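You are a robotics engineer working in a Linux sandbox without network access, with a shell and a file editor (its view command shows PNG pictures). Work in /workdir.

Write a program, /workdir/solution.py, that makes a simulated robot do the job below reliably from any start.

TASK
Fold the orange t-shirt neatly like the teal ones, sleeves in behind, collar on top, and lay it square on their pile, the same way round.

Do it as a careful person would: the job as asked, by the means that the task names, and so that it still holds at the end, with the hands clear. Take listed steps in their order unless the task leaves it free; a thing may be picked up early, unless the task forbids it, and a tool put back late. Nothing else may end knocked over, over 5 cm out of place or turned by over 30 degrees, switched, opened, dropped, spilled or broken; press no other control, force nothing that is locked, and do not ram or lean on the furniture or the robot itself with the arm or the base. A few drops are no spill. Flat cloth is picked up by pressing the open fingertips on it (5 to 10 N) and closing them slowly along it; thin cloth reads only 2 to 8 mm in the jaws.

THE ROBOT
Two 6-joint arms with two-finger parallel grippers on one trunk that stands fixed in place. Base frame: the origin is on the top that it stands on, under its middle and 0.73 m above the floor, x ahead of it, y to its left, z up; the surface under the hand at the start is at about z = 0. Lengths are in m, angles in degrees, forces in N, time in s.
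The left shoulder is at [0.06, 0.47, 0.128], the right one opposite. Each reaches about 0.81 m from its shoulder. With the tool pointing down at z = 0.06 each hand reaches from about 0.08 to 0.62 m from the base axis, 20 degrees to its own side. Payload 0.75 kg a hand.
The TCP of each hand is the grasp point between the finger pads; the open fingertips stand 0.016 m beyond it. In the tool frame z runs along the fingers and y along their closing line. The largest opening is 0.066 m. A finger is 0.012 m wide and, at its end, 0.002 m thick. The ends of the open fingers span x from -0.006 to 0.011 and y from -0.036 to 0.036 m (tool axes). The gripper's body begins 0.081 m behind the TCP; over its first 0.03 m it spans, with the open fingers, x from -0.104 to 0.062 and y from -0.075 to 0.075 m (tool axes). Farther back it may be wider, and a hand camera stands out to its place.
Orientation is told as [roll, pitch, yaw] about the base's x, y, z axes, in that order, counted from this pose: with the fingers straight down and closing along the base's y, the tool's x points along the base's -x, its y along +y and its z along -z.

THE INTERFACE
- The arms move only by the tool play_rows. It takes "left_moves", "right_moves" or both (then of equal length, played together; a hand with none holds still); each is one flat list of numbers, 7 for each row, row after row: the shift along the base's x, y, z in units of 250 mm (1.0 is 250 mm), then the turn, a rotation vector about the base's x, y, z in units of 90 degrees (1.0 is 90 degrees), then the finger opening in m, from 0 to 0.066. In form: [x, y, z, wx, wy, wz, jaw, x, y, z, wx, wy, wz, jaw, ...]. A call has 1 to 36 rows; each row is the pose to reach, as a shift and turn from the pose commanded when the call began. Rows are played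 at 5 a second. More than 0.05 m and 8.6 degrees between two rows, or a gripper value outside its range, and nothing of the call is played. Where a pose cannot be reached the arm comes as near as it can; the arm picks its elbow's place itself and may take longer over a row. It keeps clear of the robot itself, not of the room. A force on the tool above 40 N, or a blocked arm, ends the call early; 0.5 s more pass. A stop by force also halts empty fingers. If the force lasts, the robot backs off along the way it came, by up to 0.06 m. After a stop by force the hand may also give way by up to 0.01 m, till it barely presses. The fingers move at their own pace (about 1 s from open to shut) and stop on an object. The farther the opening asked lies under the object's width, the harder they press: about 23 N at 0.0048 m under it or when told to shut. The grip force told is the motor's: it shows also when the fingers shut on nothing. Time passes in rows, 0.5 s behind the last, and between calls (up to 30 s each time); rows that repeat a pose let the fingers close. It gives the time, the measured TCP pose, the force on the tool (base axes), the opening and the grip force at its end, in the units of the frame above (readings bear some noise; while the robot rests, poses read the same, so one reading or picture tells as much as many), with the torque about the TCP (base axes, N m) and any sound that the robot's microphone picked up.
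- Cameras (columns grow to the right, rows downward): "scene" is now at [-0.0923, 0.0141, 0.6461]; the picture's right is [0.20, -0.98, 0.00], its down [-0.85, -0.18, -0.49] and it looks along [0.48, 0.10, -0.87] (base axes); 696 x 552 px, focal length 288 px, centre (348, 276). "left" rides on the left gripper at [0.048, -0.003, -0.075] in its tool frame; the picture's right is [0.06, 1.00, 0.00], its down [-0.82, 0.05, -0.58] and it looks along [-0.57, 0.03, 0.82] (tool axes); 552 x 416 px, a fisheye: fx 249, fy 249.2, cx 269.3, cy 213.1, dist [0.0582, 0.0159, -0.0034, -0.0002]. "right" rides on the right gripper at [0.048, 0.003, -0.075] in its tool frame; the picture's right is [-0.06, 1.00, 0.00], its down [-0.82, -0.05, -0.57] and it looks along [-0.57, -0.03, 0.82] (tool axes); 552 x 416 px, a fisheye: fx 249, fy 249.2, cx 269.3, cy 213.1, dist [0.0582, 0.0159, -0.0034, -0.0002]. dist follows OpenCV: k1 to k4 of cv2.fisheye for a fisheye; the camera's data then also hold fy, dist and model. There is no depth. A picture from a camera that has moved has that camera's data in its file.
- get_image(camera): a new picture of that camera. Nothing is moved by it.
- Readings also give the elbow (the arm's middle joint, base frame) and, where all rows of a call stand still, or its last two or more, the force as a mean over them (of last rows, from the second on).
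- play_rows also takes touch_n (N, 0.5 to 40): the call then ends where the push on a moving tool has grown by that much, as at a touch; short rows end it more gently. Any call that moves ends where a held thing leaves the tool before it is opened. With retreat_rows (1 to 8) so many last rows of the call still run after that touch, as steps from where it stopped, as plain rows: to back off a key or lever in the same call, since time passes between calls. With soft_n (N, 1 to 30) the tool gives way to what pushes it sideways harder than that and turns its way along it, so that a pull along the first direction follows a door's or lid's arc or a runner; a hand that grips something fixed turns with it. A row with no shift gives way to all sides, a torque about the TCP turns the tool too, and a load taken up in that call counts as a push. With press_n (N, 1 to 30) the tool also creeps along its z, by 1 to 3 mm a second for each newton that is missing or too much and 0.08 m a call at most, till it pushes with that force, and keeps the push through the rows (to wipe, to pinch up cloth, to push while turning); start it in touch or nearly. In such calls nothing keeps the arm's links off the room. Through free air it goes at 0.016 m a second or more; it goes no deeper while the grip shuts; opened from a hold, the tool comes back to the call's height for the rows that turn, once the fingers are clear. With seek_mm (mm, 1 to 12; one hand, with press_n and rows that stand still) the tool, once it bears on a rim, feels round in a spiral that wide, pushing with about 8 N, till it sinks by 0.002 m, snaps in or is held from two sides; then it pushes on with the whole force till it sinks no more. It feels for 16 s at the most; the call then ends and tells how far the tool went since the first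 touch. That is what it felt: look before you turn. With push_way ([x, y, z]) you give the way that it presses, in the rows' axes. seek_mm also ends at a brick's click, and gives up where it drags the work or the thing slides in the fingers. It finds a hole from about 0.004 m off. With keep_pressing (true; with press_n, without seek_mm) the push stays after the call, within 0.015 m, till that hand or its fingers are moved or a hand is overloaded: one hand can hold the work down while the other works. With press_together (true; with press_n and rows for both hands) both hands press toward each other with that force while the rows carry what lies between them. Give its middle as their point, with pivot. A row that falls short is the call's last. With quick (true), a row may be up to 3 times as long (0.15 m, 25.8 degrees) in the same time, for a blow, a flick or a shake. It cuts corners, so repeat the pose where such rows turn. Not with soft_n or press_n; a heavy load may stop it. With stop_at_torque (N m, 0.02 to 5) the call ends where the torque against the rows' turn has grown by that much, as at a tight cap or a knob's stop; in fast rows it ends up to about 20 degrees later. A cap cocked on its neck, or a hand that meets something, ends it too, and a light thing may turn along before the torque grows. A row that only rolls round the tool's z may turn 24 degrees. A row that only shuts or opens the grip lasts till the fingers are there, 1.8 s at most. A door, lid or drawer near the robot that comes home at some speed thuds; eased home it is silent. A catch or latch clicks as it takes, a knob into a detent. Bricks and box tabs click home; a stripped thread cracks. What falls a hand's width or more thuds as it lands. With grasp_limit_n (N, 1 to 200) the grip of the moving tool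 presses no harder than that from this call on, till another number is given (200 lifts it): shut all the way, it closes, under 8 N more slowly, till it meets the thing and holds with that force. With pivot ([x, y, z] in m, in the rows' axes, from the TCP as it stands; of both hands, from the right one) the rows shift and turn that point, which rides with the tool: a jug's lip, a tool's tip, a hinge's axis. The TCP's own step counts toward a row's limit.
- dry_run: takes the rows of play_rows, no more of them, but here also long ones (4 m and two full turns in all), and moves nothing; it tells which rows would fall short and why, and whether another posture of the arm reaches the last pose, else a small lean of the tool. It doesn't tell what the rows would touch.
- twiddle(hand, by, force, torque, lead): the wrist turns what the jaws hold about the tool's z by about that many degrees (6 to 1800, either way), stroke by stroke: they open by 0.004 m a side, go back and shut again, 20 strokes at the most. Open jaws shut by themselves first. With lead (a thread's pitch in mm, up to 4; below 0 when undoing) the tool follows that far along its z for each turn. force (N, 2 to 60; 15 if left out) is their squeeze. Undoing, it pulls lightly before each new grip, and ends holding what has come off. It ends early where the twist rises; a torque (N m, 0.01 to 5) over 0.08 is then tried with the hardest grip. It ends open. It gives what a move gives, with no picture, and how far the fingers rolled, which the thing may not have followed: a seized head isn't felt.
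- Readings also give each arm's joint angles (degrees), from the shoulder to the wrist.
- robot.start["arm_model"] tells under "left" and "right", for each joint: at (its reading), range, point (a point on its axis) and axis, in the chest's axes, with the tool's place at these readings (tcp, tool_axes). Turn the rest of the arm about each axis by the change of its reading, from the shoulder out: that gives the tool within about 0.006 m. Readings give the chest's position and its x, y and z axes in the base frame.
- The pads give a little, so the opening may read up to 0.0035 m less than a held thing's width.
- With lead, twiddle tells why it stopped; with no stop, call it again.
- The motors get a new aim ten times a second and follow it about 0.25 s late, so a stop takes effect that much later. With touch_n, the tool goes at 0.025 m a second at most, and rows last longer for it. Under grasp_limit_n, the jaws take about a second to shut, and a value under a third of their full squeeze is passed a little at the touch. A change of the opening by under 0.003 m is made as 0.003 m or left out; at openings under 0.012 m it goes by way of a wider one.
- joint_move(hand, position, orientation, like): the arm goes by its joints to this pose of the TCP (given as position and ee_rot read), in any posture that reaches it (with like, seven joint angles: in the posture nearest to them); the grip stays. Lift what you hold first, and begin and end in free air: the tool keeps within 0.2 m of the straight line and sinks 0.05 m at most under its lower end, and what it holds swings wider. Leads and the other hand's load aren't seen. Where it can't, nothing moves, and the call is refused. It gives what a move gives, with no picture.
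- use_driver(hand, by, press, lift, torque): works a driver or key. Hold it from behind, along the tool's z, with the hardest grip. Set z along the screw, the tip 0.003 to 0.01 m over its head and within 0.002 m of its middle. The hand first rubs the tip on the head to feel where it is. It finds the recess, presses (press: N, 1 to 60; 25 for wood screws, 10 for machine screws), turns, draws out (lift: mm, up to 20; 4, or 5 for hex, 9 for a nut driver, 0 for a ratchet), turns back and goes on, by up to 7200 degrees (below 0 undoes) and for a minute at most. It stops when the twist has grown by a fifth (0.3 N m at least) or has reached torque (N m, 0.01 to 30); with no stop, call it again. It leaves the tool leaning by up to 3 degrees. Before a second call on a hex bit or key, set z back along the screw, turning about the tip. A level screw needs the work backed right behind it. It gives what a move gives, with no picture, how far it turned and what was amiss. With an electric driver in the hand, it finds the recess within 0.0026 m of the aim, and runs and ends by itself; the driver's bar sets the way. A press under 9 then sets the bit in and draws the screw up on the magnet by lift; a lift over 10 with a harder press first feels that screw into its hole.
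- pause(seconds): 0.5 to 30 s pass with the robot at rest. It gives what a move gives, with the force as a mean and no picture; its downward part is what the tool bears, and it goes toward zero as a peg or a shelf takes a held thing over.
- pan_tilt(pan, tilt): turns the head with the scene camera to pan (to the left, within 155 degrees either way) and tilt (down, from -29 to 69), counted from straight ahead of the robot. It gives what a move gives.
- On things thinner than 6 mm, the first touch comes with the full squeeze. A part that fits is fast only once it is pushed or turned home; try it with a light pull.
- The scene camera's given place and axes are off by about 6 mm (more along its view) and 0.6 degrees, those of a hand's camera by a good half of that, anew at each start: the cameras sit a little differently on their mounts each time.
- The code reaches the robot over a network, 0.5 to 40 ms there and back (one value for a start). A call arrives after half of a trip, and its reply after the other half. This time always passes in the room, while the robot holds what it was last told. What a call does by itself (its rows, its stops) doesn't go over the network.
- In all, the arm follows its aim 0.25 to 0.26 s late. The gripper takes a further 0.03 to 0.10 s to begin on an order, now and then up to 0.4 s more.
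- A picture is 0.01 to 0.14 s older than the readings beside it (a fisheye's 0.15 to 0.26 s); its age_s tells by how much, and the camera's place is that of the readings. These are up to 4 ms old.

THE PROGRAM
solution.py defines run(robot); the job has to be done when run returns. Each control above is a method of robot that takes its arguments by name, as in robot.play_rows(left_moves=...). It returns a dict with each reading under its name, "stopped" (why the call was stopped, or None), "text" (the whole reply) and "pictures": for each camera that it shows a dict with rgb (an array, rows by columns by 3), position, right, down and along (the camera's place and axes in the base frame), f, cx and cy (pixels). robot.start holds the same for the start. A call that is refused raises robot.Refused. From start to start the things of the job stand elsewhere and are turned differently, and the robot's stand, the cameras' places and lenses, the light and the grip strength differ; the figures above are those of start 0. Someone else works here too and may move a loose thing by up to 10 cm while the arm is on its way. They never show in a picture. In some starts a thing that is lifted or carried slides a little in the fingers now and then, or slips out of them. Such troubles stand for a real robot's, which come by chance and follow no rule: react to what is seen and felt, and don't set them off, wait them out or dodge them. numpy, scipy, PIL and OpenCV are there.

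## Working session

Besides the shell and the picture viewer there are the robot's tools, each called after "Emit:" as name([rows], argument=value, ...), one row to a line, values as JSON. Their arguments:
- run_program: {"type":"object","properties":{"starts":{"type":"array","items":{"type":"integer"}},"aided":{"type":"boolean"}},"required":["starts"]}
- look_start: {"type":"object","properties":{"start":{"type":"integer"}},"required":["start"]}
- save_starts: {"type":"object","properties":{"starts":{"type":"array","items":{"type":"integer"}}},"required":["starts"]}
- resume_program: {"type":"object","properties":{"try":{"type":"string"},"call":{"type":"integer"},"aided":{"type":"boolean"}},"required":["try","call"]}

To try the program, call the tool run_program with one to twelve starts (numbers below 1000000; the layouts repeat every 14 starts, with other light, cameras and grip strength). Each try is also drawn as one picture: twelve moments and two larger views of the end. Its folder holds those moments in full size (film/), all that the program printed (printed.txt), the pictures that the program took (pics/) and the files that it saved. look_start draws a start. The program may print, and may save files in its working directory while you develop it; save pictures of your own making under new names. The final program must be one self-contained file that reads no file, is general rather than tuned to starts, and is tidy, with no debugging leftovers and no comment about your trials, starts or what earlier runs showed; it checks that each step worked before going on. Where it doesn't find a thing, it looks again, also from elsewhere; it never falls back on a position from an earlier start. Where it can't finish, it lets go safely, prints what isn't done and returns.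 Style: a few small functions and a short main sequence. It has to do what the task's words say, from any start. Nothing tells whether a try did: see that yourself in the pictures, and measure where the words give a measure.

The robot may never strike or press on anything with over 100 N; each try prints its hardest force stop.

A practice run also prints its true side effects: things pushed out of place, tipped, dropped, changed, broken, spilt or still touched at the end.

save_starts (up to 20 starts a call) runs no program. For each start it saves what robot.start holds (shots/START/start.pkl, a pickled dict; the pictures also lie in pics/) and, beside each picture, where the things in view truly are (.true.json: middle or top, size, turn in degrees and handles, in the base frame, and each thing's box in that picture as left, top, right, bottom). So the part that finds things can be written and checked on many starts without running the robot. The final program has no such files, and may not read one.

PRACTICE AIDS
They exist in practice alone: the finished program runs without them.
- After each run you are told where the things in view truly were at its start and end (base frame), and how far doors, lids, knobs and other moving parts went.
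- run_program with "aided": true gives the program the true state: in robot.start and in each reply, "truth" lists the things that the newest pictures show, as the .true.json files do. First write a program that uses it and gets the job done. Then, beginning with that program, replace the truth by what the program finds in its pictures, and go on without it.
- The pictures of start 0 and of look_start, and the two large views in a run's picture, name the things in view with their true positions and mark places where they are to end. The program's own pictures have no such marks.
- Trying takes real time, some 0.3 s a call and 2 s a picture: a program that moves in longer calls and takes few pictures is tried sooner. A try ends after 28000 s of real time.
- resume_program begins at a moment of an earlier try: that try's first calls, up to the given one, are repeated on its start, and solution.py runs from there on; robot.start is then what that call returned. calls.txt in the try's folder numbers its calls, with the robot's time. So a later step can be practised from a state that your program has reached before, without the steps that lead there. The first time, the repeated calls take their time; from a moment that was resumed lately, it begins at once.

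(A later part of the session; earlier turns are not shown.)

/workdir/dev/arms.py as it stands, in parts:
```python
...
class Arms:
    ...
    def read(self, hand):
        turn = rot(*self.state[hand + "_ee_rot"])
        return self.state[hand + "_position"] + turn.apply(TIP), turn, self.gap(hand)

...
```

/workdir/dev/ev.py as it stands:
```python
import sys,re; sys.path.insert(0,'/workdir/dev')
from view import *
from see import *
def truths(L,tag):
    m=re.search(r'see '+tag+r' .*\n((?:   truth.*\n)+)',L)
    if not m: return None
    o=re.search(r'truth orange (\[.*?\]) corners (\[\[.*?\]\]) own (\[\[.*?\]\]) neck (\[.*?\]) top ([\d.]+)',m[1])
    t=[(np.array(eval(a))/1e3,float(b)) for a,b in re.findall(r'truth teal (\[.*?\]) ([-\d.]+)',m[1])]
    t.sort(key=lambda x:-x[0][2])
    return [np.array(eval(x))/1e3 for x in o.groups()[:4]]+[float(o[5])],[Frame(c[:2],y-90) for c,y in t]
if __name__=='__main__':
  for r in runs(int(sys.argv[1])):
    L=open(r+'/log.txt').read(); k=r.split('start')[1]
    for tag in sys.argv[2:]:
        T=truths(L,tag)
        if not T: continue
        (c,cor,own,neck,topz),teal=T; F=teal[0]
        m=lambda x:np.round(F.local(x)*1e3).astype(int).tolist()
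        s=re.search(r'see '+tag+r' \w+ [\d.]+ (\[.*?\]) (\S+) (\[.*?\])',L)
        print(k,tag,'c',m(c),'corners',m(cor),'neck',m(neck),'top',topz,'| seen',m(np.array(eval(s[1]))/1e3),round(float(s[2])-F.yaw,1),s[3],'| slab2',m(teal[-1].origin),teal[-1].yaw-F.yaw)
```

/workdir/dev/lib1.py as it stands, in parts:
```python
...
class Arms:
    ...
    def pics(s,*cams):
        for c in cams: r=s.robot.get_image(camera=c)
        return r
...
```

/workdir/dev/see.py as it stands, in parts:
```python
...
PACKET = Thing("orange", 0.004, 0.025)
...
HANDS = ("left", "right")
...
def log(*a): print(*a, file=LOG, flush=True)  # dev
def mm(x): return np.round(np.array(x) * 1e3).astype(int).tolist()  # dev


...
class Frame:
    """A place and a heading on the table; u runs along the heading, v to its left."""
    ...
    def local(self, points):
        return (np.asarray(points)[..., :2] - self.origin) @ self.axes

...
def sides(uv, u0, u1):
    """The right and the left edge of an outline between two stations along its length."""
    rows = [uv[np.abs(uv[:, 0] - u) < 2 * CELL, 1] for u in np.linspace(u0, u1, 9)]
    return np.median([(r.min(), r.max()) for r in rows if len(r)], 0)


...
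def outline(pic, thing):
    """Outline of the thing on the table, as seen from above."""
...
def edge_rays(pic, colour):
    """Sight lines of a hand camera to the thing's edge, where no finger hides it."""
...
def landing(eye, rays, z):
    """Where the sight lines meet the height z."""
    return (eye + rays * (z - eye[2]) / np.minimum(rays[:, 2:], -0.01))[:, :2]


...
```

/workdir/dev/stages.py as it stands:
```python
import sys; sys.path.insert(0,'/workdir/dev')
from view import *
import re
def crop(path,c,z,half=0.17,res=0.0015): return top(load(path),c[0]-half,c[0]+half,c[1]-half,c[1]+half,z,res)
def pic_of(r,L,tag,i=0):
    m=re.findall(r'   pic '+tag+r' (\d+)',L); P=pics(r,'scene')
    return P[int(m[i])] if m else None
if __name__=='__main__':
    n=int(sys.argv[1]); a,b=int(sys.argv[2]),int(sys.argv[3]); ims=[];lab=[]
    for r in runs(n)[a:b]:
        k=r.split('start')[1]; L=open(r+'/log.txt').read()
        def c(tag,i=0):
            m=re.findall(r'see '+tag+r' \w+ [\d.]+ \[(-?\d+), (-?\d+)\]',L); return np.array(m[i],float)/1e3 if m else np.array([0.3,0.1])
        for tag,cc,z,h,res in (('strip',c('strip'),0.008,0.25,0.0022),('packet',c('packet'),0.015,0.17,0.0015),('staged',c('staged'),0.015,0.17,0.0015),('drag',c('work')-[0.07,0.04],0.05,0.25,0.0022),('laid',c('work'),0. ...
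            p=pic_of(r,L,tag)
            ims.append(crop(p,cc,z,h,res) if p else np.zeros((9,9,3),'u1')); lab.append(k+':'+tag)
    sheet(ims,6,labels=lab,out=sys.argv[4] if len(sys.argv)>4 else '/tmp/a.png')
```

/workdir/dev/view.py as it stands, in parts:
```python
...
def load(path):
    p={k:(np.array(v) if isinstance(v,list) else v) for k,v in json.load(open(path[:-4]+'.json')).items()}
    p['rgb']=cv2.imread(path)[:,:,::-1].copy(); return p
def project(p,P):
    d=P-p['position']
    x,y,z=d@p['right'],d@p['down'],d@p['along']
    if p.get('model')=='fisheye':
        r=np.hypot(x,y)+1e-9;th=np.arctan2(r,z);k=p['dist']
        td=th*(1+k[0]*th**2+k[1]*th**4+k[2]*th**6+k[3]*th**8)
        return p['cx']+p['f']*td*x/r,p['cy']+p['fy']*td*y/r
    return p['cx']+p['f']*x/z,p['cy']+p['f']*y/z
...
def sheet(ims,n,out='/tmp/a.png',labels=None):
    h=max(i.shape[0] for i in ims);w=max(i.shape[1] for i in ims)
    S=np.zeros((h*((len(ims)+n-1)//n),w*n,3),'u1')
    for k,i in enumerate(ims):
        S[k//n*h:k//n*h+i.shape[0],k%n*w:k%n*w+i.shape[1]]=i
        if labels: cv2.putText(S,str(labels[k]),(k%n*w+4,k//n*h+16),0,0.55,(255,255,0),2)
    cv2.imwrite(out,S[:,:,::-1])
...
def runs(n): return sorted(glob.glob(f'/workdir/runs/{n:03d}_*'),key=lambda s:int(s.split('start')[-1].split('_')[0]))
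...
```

```bash
cd /workdir && cat dev/t17.py; cat dev/close.py; ls runs | tail -15; grep -n -A40 "see staged" runs/018_start84/log.txt | head -80
```

```text
import sys,re; sys.path.insert(0,'/workdir/dev')
from stages import *
from see_016 import Frame
ims=[];lab=[]
for name in sys.argv[1:]:
    r='/workdir/runs/'+name; L=open(r+'/log.txt').read(); s=pic_of(r,L,'staged'); part=L[L.index('see staged'):]
    m=re.match(r'see staged \w+ [\d.]+ (\[.*?\]) (\S+)',part); F=Frame(np.array(eval(m[1]))/1e3,float(m[2]))
    g=np.arange(0.16,-0.16,-0.001); U,V=np.meshgrid(g+0.03,g,indexing='ij'); W=np.stack([U,V],-1)@F.axes.T+F.origin
    def rect(p): 
        u,v=project(p,np.dstack([W,np.full_like(U,0.012)])); return cv2.remap(p['rgb'],u.astype('f4'),v.astype('f4'),cv2.INTER_CUBIC)
    for h in ('left','right'):
        im=rect(load([x for x in pics(r,h) if x>s][0])); tip=np.array(eval(re.findall(r'press t=\S+ '+h[0]+r' tip=(\[.*?\])',part)[0]))/1e3
        u,v=F.local(tip)
        for d in (-0.033,0.033): cv2.line(im,(int((0.16-v-0.007)*1e3),int((0.19-u-d)*1e3)),(int((0.16-v+0.007)*1e3),int((0.19-u-d)*1e3)),(0,0,255),2)
        ims.append(im); lab.append(name[-2:]+h[0]+' '+re.findall(r'shut t=\S+ '+h[0]+r' .*gap=(\S+)',part)[0])
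sheet(ims,4,labels=lab)
import sys,re; sys.path.insert(0,'/workdir/dev')
from view import *
from see import Frame
from ev import truths
def rect(p,F,z,half=0.16,res=0.001):
    g=np.arange(half,-half,-res); U,V=np.meshgrid(g,g,indexing='ij')
    P=np.stack([U,V],-1)@F.axes.T+F.origin
    u,v=project(p,np.dstack([P,np.full_like(U,z)]))
    return cv2.remap(p['rgb'],u.astype('f4'),v.astype('f4'),cv2.INTER_CUBIC)
if __name__=='__main__':
  ims=[];lab=[]
  for r in runs(int(sys.argv[1])):
    L=open(r+'/log.txt').read(); T=truths(L,'laid')
    if not T: continue
    (c,cor,own,neck,topz),teal=T; F=teal[0]
    n=int(re.search(r'pic laid (\d+)',L)[1]); s=pics(r,'scene')[n]
    h=[p for p in pics(r,'left') if p>s][0]
    im=rect(load(h),F,0.057); ims.append(im); lab.append(r.split('start')[1])
    m=lambda x:np.round(F.local(x)*1e3).astype(int).tolist()
    print(lab[-1],'c',m(c),'corners',m(cor),'hem',m(own[:2]),'neck',m(neck),round(neck[2]*1e3),'top',topz,'slab2',m(teal[-1].origin))
  sheet(ims,4,labels=lab)
017_start1
017_start2
017_start3
018_start76
018_start77
018_start78
018_start79
018_start80
018_start81
018_start82
018_start83
018_start84
018_start85
018_start86
018_start88
113:see staged orange 92.2 [125, -148] 31.7 [232, 175] fill 0.925 collar -12
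114-   truth orange [147, -135, 15] corners [[178, -21, 24], [-3, -139, 7], [106, -270, 6], [258, -156, 26]] own [[201, -175, 2], [169, -110, 1], [145, -178, 17], [119, -158, 20]] neck [39, -197, 2] top 0.046
115-   truth teal [392, 7, 31] 121.0
116-   truth teal [388, 15, 10] 121.0
117-   pic staged 20
118-  astray 0 88
119-  align hand [-2.9  9.5  0.7] [-0.9  5.9 -1. ] [1.8 3.2] 95
120-  align hand [-6.7  5.  -8.3] [-9.7 -2.6  3. ] [2.1 4. ] 128
121-press t=98.4 l tip=[191, -43, 15] aim=[190, -43, 2] rot=[-1.2, -27.9, -58.0] F=[0.0, -1.5, 6.2] gap=0.065 gf=0.0
122-press t=98.4 r tip=[260, -148, 10] aim=[261, -148, 2] rot=[1.3, -27.5, 121.9] F=[0.8, 0.4, 2.7] gap=0.065 gf=0.1
123-press t=99.1 l tip=[191, -46, 13] aim=[190, -43, -4] rot=[-1.6, -28.5, -57.7] F=[1.0, -0.2, 11.4] gap=0.065 gf=0.0
124-press t=99.1 r tip=[260, -148, 9] aim=[261, -148, -6] rot=[0.7, -27.9, 122.2] F=[-2.2, -6.8, 19.1] gap=0.0635 gf=0.1
125-press t=99.8 l tip=[191, -46, 13] aim=[190, -43, -5] rot=[-1.7, -28.7, -57.6] F=[0.2, -0.4, 11.9] gap=0.065 gf=0.0
126-press t=99.8 r tip=[260, -148, 9] aim=[261, -148, 0] rot=[0.9, -28.0, 122.0] F=[-3.8, -5.3, 14.2] gap=0.064 gf=0.1
127-shut t=102.7 l tip=[189, -47, 13] aim=[190, -43, 2] rot=[-1.5, -28.6, -58.3] F=[0.8, -3.4, 9.6] gap=0.004 gf=33.1
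128-shut t=102.7 r tip=[260, -150, 9] aim=[261, -148, 8] rot=[2.1, -27.5, 120.8] F=[1.3, 0.5, 0.3] gap=0.0018 gf=33.5
129-press t=105.2 l tip=[190, -44, 14] aim=[190, -43, 2] rot=[-1.2, -28.0, -58.0] F=[-0.5, -0.9, 7.0] gap=0.066 gf=0.0
130-press t=105.2 r tip=[261, -149, 10] aim=[261, -148, 2] rot=[1.2, -27.3, 121.6] F=[1.8, 0.5, 2.9] gap=0.0655 gf=0.0
131-press t=105.9 l tip=[190, -46, 13] aim=[190, -43, -6] rot=[-1.7, -28.9, -57.8] F=[0.3, -1.7, 11.4] gap=0.0658 gf=0.1
132-press t=105.9 r tip=[262, -149, 9] aim=[261, -148, -6] rot=[0.7, -27.6, 121.8] F=[-2.2, -8.7, 21.6] gap=0.064 gf=0.1
133-press t=106.6 l tip=[191, -48, 13] aim=[190, -43, -9] rot=[-1.9, -29.2, -57.6] F=[0.0, -0.7, 14.1] gap=0.066 gf=0.0
134-press t=106.6 r tip=[261, -149, 9] aim=[261, -148, 0] rot=[0.8, -27.7, 121.8] F=[-2.8, -6.7, 11.5] gap=0.0645 gf=0.1
135-shut t=109.5 l tip=[186, -48, 13] aim=[190, -43, -1] rot=[-1.8, -28.9, -58.2] F=[-0.8, -0.9, 10.8] gap=0.008 gf=5.4
136-shut t=109.5 r tip=[260, -151, 9] aim=[261, -148, 8] rot=[1.9, -27.4, 121.3] F=[-0.8, -0.8, -1.1] gap=0.0015 gf=33.1
137-press t=111.9 r tip=[261, -149, 10] aim=[261, -148, 2] rot=[1.2, -27.3, 121.5] F=[1.6, 0.5, 3.4] gap=0.0655 gf=0.0
138-press t=112.6 r tip=[261, -149, 9] aim=[261, -148, -6] rot=[0.7, -27.6, 121.8] F=[-1.3, -9.6, 21.4] gap=0.064 gf=0.1
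139-shut t=115.5 r tip=[266, -147, 9] aim=[261, -148, 1] rot=[0.5, -27.8, 121.4] F=[5.0, 1.4, 5.2] gap=0.0015 gf=32.7
140-TROUBLE lay_on_pile the fingers did not get hold of the cloth
141:see staged orange 121.7 [136, -145] 34.6 [228, 180] fill 0.912 collar -12
142-   truth orange [154, -132, 15] corners [[179, -16, 14], [7, -138, 7], [119, -268, 8], [264, -148, 32]] own [[210, -170, 2], [170, -107, 1], [154, -177, 17], [126, -158, 21]] neck [52, -195, 2] top 0.043
143-   truth teal [392, 7, 31] 121.0
144-   truth teal [388, 15, 10] 121.0
145-   pic staged 23
146-  astray 0 86
147-  align hand [-0.2  7.3  4.4] [-0.9  5.8 -1.1] [1.7 3.2] 109
148-  align hand [-2.7 -1.1 -3.6] [-7.5 -1.2  1.6] [2.3 4.8] 125
149-press t=127.9 l tip=[188, -38, 14] aim=[189, -38, 2] rot=[-1.2, -28.1, -55.3] F=[-1.0, -0.6, 7.6] gap=0.0638 gf=0.1
150-press t=127.9 r tip=[265, -138, 10] aim=[265, -135, 2] rot=[1.2, -27.3, 124.3] F=[1.4, -0.1, 3.1] gap=0.066 gf=0.1
151-press t=128.6 l tip=[188, -40, 13] aim=[189, -38, -3] rot=[-1.5, -28.5, -55.1] F=[0.1, -0.3, 9.0] gap=0.0638 gf=0.1
152-press t=128.6 r tip=[265, -138, 9] aim=[265, -135, -6] rot=[0.8, -27.5, 124.7] F=[-2.8, -8.9, 18.6] gap=0.0645 gf=0.0
153-press t=129.3 l tip=[188, -42, 13] aim=[189, -38, -6] rot=[-1.8, -28.9, -54.9] F=[0.0, -0.4, 13.1] gap=0.0638 gf=0.2
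154-press t=129.3 r tip=[265, -138, 9] aim=[265, -135, 0] rot=[0.9, -27.5, 124.6] F=[-1.8, -6.5, 13.8] gap=0.065 gf=0.0
155-shut t=132.2 l tip=[187, -41, 13] aim=[189, -38, 1] rot=[-1.6, -28.4, -55.2] F=[-0.6, -0.5, 10.4] gap=0.0045 gf=32.8
156-shut t=132.2 r tip=[265, -138, 9] aim=[265, -135, 8] rot=[1.7, -27.4, 123.7] F=[1.7, 0.4, 1.1] gap=0.0018 gf=30.4
157-press t=134.6 r tip=[266, -137, 9] aim=[265, -135, 2] rot=[1.2, -27.3, 124.4] F=[2.0, -0.2, 6.2] gap=0.0658 gf=0.0
158-press t=135.3 r tip=[266, -136, 9] aim=[265, -135, -6] rot=[0.7, -27.6, 124.6] F=[-0.9, -8.2, 22.4] gap=0.0645 gf=0.0
159-press t=136.1 r tip=[266, -136, 9] aim=[265, -135, 0] rot=[0.8, -27.7, 124.4] F=[-1.6, -5.8, 13.5] gap=0.065 gf=0.1
160-shut t=139.0 r tip=[265, -137, 9] aim=[265, -135, 8] rot=[1.7, -27.4, 123.8] F=[2.2, 0.4, 0.2] gap=0.0018 gf=23.1
161-press t=141.4 r tip=[264, -137, 10] aim=[265, -135, 2] rot=[1.3, -27.4, 124.4] F=[1.8, -0.5, 3.2] gap=0.066 gf=0.1
162-press t=142.1 r tip=[265, -137, 10] aim=[265, -135, -6] rot=[0.8, -27.7, 124.6] F=[-1.2, -9.1, 19.0] gap=0.0645 gf=0.1
163-shut t=145.0 r tip=[268, -135, 9] aim=[265, -135, 1] rot=[0.7, -27.7, 123.9] F=[4.5, 3.4, 4.7] gap=0.0018 gf=33.1
164-TROUBLE lay_on_pile the fingers did not get hold of the cloth
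165:see staged orange 152.0 [143, -141] 33.6 [226, 181] fill 0.897 collar -13
166-   truth orange [160, -128, 15] corners [[182, -11, 11], [14, -130, 7], [135, -263, 2], [271, -143, 20]] own [[215, -165, 2], [174, -105, 1], [160, -174, 17], [131, -155, 21]] neck [58, -186, 2] top 0.043
167-   truth teal [392, 7, 31] 121.0
168-   truth teal [388, 15, 10] 121.0
169-   pic staged 26
170-  astray 0 83
171-  align hand [-1.4  6.2  3.1] [ 0.7  6.3 -0.5] [1.7 3.1] 111
172-  align hand [-5.8  0.4 -4.3] [-7.8 -1.8  1.5] [2.3 5.7] 131
173-press t=158.2 l tip=[197, -38, 14] aim=[198, -35, 2] rot=[-1.3, -27.9, -56.3] F=[-0.6, -0.9, 7.3] gap=0.0653 gf=0.2
174-press t=158.2 r tip=[271, -137, 10] aim=[273, -136, 2] rot=[1.3, -27.5, 123.6] F=[-0.1, 0.8, 2.8] gap=0.0648 gf=0.1
175-press t=159.5 l tip=[197, -39, 13] aim=[198, -35, -3] rot=[-1.5, -28.4, -56.1] F=[-0.9, 0.3, 11.5] gap=0.065 gf=0.2
176-press t=159.5 r tip=[272, -137, 9] aim=[273, -136, -6] rot=[0.9, -27.9, 123.9] F=[-5.5, -9.0, 23.4] gap=0.0638 gf=0.1
177-press t=160.2 l tip=[197, -39, 13] aim=[198, -35, -4] rot=[-1.6, -28.5, -56.1] F=[-0.4, 0.4, 12.0] gap=0.065 gf=0.0
178-press t=160.2 r tip=[271, -137, 9] aim=[273, -136, 0] rot=[1.0, -27.8, 123.7] F=[-4.6, -7.1, 14.7] gap=0.0648 gf=0.1
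179-shut t=163.1 l tip=[196, -38, 13] aim=[198, -35, 4] rot=[-1.2, -28.4, -56.6] F=[0.0, -2.1, 8.4] gap=0.008 gf=7.3
180-shut t=163.1 r tip=[272, -139, 9] aim=[273, -136, 8] rot=[1.9, -27.4, 122.9] F=[1.3, -0.4, 0.9] gap=0.0018 gf=32.9
181-press t=165.5 r tip=[274, -137, 10] aim=[273, -136, 2] rot=[1.1, -27.4, 123.6] F=[1.9, -0.3, 7.3] gap=0.0653 gf=0.0
182-press t=166.2 r tip=[274, -137, 9] aim=[273, -136, -5] rot=[0.6, -27.8, 123.8] F=[-0.1, -7.0, 20.2] gap=0.064 gf=0.0
183-press t=166.9 r tip=[274, -137, 10] aim=[273, -136, 1] rot=[0.7, -27.9, 123.7] F=[-1.3, -5.2, 11.6] gap=0.0648 gf=0.0
184-shut t=169.9 r tip=[273, -139, 9] aim=[273, -136, 8] rot=[2.0, -27.3, 122.7] F=[1.6, 1.0, -0.9] gap=0.0015 gf=32.7
185-press t=172.3 r tip=[272, -138, 10] aim=[273, -136, 2] rot=[1.3, -27.4, 123.6] F=[1.4, 0.0, 4.8] gap=0.0655 gf=0.1
186-press t=173.0 r tip=[273, -137, 9] aim=[273, -136, -6] rot=[0.9, -27.8, 123.8] F=[-3.1, -8.7, 19.6] gap=0.064 gf=0.0
187-shut t=175.9 r tip=[277, -136, 9] aim=[273, -136, 1] rot=[0.7, -27.9, 123.1] F=[4.4, 3.4, 4.7] gap=0.0015 gf=33.3
188-TROUBLE lay_on_pile the fingers did not get hold of the cloth
189:see staged orange 181.9 [148, -132] 32.4 [224, 182] fill 0.904 collar -13
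190-   truth orange [165, -120, 15] corners [[191, -2, 7], [19, -116, 7], [136, -254, 5], [276, -139, 21]] own [[220, -160, 2], [179, -98, 1], [164, -166, 17], [135, -147, 21]] neck [62, -174, 2] top 0.042
191-   truth teal [392, 7, 31] 121.0
192-   truth teal [388, 15, 10] 121.0
```

```bash
cd /workdir && python3 dev/t17.py 018_start76 018_start77 018_start78 018_start79 018_start80 018_start81 018_start82 018_start83 018_start84 018_start85 018_start86 018_start88; cat dev/view.py; cat dev/stages.py; cat dev/ev.py | head -40
```

```text
import cv2,numpy as np,json,glob,sys,os
def load(path):
    p={k:(np.array(v) if isinstance(v,list) else v) for k,v in json.load(open(path[:-4]+'.json')).items()}
    p['rgb']=cv2.imread(path)[:,:,::-1].copy(); return p
def project(p,P):
    d=P-p['position']
    x,y,z=d@p['right'],d@p['down'],d@p['along']
    if p.get('model')=='fisheye':
        r=np.hypot(x,y)+1e-9;th=np.arctan2(r,z);k=p['dist']
        td=th*(1+k[0]*th**2+k[1]*th**4+k[2]*th**6+k[3]*th**8)
        return p['cx']+p['f']*td*x/r,p['cy']+p['fy']*td*y/r
    return p['cx']+p['f']*x/z,p['cy']+p['f']*y/z
def top(p,x0,x1,y0,y1,z,res=0.001):
    xs=x1-res*np.arange(round((x1-x0)/res));ys=y1-res*np.arange(round((y1-y0)/res))
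    X,Y=np.meshgrid(xs,ys,indexing='ij')
    u,v=project(p,np.stack([X,Y,np.full_like(X,z)],-1))
    return cv2.remap(p['rgb'],u.astype('f4'),v.astype('f4'),cv2.INTER_CUBIC)
def sheet(ims,n,out='/tmp/a.png',labels=None):
    h=max(i.shape[0] for i in ims);w=max(i.shape[1] for i in ims)
    S=np.zeros((h*((len(ims)+n-1)//n),w*n,3),'u1')
    for k,i in enumerate(ims):
        S[k//n*h:k//n*h+i.shape[0],k%n*w:k%n*w+i.shape[1]]=i
        if labels: cv2.putText(S,str(labels[k]),(k%n*w+4,k//n*h+16),0,0.55,(255,255,0),2)
    cv2.imwrite(out,S[:,:,::-1])
def pics(run,cam): return sorted(glob.glob(f'{run}/pics/*_{cam}.png'))
def runs(n): return sorted(glob.glob(f'/workdir/runs/{n:03d}_*'),key=lambda s:int(s.split('start')[-1].split('_')[0]))
def small(i,f): return cv2.resize(i,None,fx=f,fy=f,interpolation=cv2.INTER_AREA)
import sys; sys.path.insert(0,'/workdir/dev')
from view import *
import re
def crop(path,c,z,half=0.17,res=0.0015): return top(load(path),c[0]-half,c[0]+half,c[1]-half,c[1]+half,z,res)
def pic_of(r,L,tag,i=0):
    m=re.findall(r'   pic '+tag+r' (\d+)',L); P=pics(r,'scene')
    return P[int(m[i])] if m else None
if __name__=='__main__':
    n=int(sys.argv[1]); a,b=int(sys.argv[2]),int(sys.argv[3]); ims=[];lab=[]
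    for r in runs(n)[a:b]:
        k=r.split('start')[1]; L=open(r+'/log.txt').read()
        def c(tag,i=0):
            m=re.findall(r'see '+tag+r' \w+ [\d.]+ \[(-?\d+), (-?\d+)\]',L); return np.array(m[i],float)/1e3 if m else np.array([0.3,0.1])
        for tag,cc,z,h,res in (('strip',c('strip'),0.008,0.25,0.0022),('packet',c('packet'),0.015,0.17,0.0015),('staged',c('staged'),0.015,0.17,0.0015),('drag',c('work')-[0.07,0.04],0.05,0.25,0.0022),('laid',c('work'),0.055,0.17,0.0015),('end',c('end'),0.055,0.17,0.0015)):
            p=pic_of(r,L,tag)
            ims.append(crop(p,cc,z,h,res) if p else np.zeros((9,9,3),'u1')); lab.append(k+':'+tag)
    sheet(ims,6,labels=lab,out=sys.argv[4] if len(sys.argv)>4 else '/tmp/a.png')
import sys,re; sys.path.insert(0,'/workdir/dev')
from view import *
from see import *
def truths(L,tag):
    m=re.search(r'see '+tag+r' .*\n((?:   truth.*\n)+)',L)
    if not m: return None
    o=re.search(r'truth orange (\[.*?\]) corners (\[\[.*?\]\]) own (\[\[.*?\]\]) neck (\[.*?\]) top ([\d.]+)',m[1])
    t=[(np.array(eval(a))/1e3,float(b)) for a,b in re.findall(r'truth teal (\[.*?\]) ([-\d.]+)',m[1])]
    t.sort(key=lambda x:-x[0][2])
    return [np.array(eval(x))/1e3 for x in o.groups()[:4]]+[float(o[5])],[Frame(c[:2],y-90) for c,y in t]
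if __name__=='__main__':
  for r in runs(int(sys.argv[1])):
    L=open(r+'/log.txt').read(); k=r.split('start')[1]
    for tag in sys.argv[2:]:
        T=truths(L,tag)
        if not T: continue
        (c,cor,own,neck,topz),teal=T; F=teal[0]
        m=lambda x:np.round(F.local(x)*1e3).astype(int).tolist()
        s=re.search(r'see '+tag+r' \w+ [\d.]+ (\[.*?\]) (\S+) (\[.*?\])',L)
        print(k,tag,'c',m(c),'corners',m(cor),'neck',m(neck),'top',topz,'| seen',m(np.array(eval(s[1]))/1e3),round(float(s[2])-F.yaw,1),s[3],'| slab2',m(teal[-1].origin),teal[-1].yaw-F.yaw)
```

View /tmp/a.png

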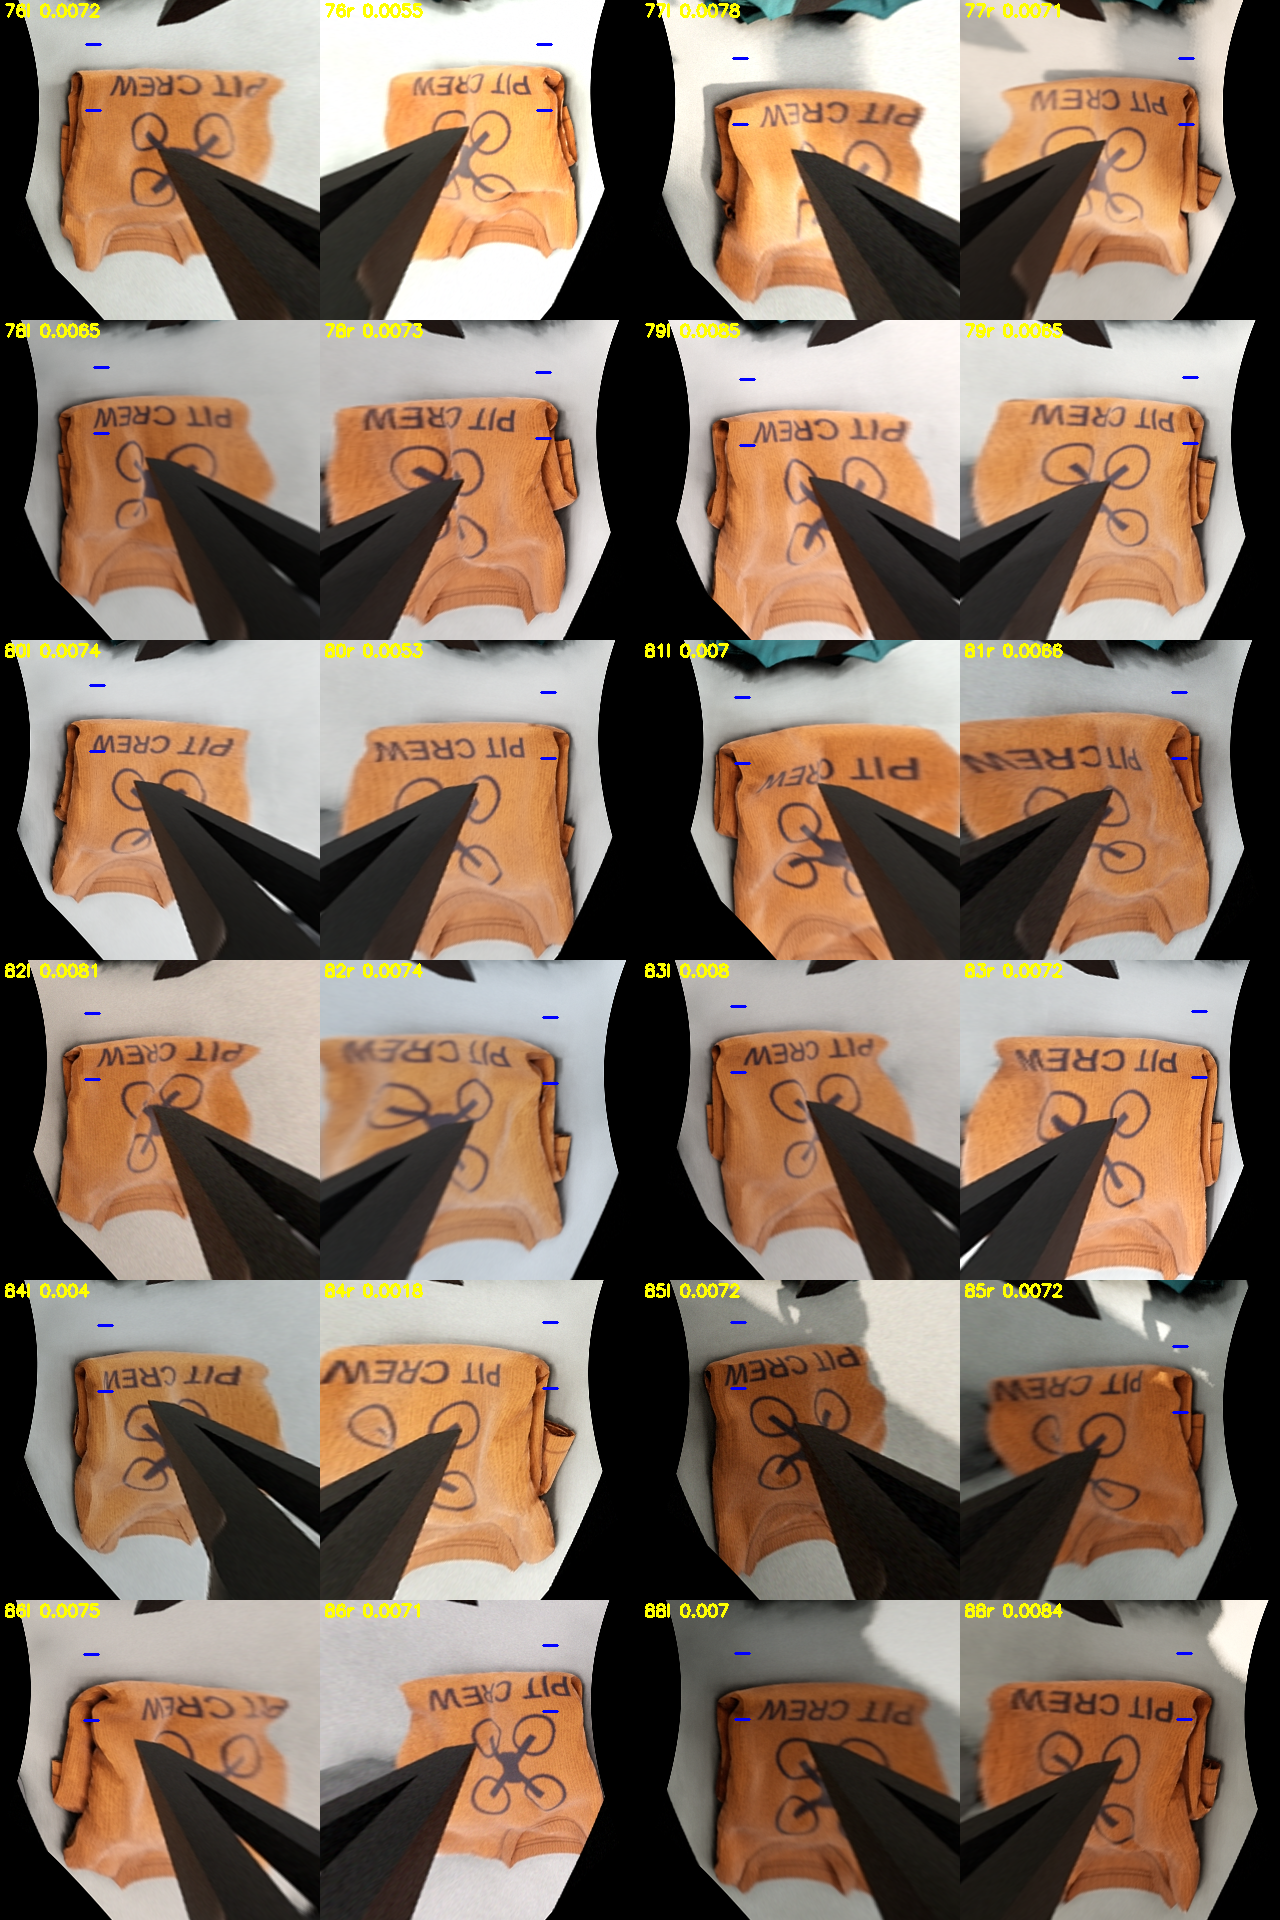

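```bash
cd /workdir && cat > dev/t18.py <<'EOF'
import sys,re; sys.path.insert(0,'/workdir/dev')
from stages import *
import see
from see import *
from ev import truths
for n in map(int,sys.argv[1:]):
  for r in runs(n):
    L=open(r+'/log.txt').read()
    if 'see staged' not in L: continue
    s=pic_of(r,L,'staged'); part=L[L.index('see staged'):]
    m=re.match(r'see staged \w+ [\d.]+ (\[.*?\]) (\S+)',part); F=Frame(np.array(eval(m[1]))/1e3,float(m[2]))
    pts=outline(load(s),PACKET); uv=F.local(pts); e=uv[:,0].max()
    fr=sides(uv,e-0.06,e-0.02); rear=sides(uv,e-0.21,e-0.17)
    out=f"{r[-11:]} front {mm(fr)} rear {mm(rear)}"
    for h,sg in (('left',1),('right',-1)):
        p=load([x for x in pics(r,h) if x>s][0]); tip=np.array(eval(re.findall(r'press t=\S+ '+h[0]+r' tip=(\[.*?\])',part)[0]))/1e3
        q=F.local(landing(p['position'],edge_rays(p,'orange'),0.006)); t=F.local(tip)
        k=(q[:,0]<t[0]-0.015)&(q[:,0]>t[0]-0.055)&(sg*q[:,1]>0.03)
        edge=np.median(q[k,1]) if k.any() else np.nan
        k2=(np.abs(q[:,1]-t[1]+sg*0.01)<0.012)&(q[:,0]>0)
        q2=F.local(landing(p['position'],edge_rays(p,'orange'),0.015))
        gap=re.findall(r'shut t=\S+ '+h[0]+r' .*gap=(\S+)',part)[0]
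        out+=f" | {h[0]} n={k.sum()} inset {sg*(edge-t[1])*1e3:.0f} front {np.median(q2[k2,0]-t[0])*1e3:.0f} gap {gap}"
    T=truths(L,'staged'); out+=f" neck {mm(F.local(T[0][3]))}"
    T=truths(L,'laid')
    if T:
        (c,cor,own,neck,topz),teal=T; G=teal[0]; cv=np.sort(G.local(cor)[:,1])
        out+=f" || laid c {mm(G.local(c))} v {mm(cv)} neck {mm(G.local(neck))}"
        m=re.search(r'see work \w+ [\d.]+ (\[.*?\]) (\S+)',L); out+=f" pile seen {mm(G.local(np.array(eval(m[1]))/1e3))} slab2 {mm(G.local(teal[-1].origin))}"
    print(out)
EOF
python3 dev/t18.py 16 18
```

```text
016_start64 front [-89, 90] rear [-91, 97] | l n=0 inset nan front 3 gap 0.0065 | r n=0 inset nan front 9 gap 0.0068 neck [-105, -1] || laid c [11, 6] v [-98, -73, 90, 97] neck [-105, 0] pile seen [-2, 2] slab2 [6, 9]
016_start65 front [-89, 89] rear [-89, 95] | l n=0 inset nan front 2 gap 0.0066 | r n=0 inset nan front 9 gap 0.0072 neck [-107, -10] || laid c [12, 3] v [-104, -72, 96, 97] neck [-101, -18] pile seen [1, -4] slab2 [4, 9]
016_start66 front [-80, 83] rear [-85, 89] | l n=0 inset nan front 9 gap 0.0061 | r n=8 inset 11 front 8 gap 0.008 neck [-116, 2] || laid c [14, -3] v [-92, -76, 87, 96] neck [-103, 16] pile seen [8, 11] slab2 [5, 8]
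016_start67 front [-87, 94] rear [-83, 83] | l n=0 inset nan front 1 gap 0.0056 | r n=16 inset 10 front -66 gap 0.0024 neck [-107, -15]
016_start68 front [-89, 88] rear [-76, 87] | l n=0 inset nan front 10 gap 0.0067 | r n=0 inset nan front -2 gap 0.008 neck [-106, 15] || laid c [16, 11] v [-95, -82, 89, 112] neck [-93, 36] pile seen [6, 1] slab2 [4, 9]
016_start69 front [-90, 90] rear [-80, 98] | l n=0 inset nan front 5 gap 0.0064 | r n=0 inset nan front 2 gap 0.0081 neck [-106, -3] || laid c [-7, 12] v [-77, -76, 95, 112] neck [-121, 3] pile seen [-22, 1] slab2 [-6, 8]
016_start70 front [-80, 84] rear [-74, 79] | l n=0 inset nan front 11 gap 0.0067 | r n=0 inset nan front -5 gap 0.0053 neck [-105, 7] || laid c [8, 0] v [-90, -70, 68, 84] neck [-104, -2] pile seen [7, 2] slab2 [3, 10]
016_start71 front [-83, 88] rear [-80, 82] | l n=0 inset nan front 3 gap 0.0074 | r n=0 inset nan front 7 gap 0.0074 neck [-117, -19] || laid c [-25, 18] v [-80, -61, 96, 110] neck [-127, -1] pile seen [-34, 5] slab2 [-13, 7]
016_start72 front [-95, 96] rear [-96, 102] | l n=0 inset nan front 5 gap 0.008 | r n=0 inset nan front 8 gap 0.0073 neck [-100, -19] || laid c [12, 0] v [-117, -83, 91, 104] neck [-106, -33] pile seen [-9, 2] slab2 [2, 9]
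016_start73 front [-93, 83] rear [-90, 92] | l n=0 inset nan front 1 gap 0.0016 | r n=0 inset nan front 2 gap 0.0068 neck [-127, -1] || laid c [-10, -16] v [-137, -73, 35, 82] neck [-120, -53] pile seen [-13, -2] slab2 [-5, 8]
016_start74 front [-92, 86] rear [-91, 98] | l n=0 inset nan front 6 gap 0.0081 | r n=0 inset nan front 6 gap 0.0067 neck [-107, 7] || laid c [13, -2] v [-114, -83, 89, 100] neck [-92, 10] pile seen [13, -1] slab2 [6, 8]Traceback (most recent call last):
  File "/workdir/dev/t18.py", line 16, in <module>
    p=load([x for x in pics(r,h) if x>s][0]); tip=np.array(eval(re.findall(r'press t=\S+ '+h[0]+r' tip=(\[.*?\])',part)[0]))/1e3
                                                                ~~~~~~~~~~~~~~~~~~~~~~~~~~~~~~~~~~~~~~~~~~~~~~~~~~~~~~~^^^
IndexError: list index out of range
```

```bash
cd /workdir && cat > dev/t19.py <<'EOF'
import sys,re; sys.path.insert(0,'/workdir/dev')
from stages import *
from see import *
ims=[];lab=[]
for name in sys.argv[1:]:
    r='/workdir/runs/'+name; L=open(r+'/log.txt').read(); s=pic_of(r,L,'staged')
    for h in HANDS:
        p=load([x for x in pics(r,h) if x>s][0]); im=p['rgb'].copy()
        u,v=project(p,p['position']+edge_rays(p,'orange'))
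        for a,b in zip(u,v): cv2.circle(im,(int(a),int(b)),2,(0,0,255),-1)
        ims.append(im); lab.append(name[-2:]+h[0])
sheet(ims,2,labels=lab)
EOF
python3 dev/t19.py 018_start84 018_start85 018_start77
```

```text
(no output)
```

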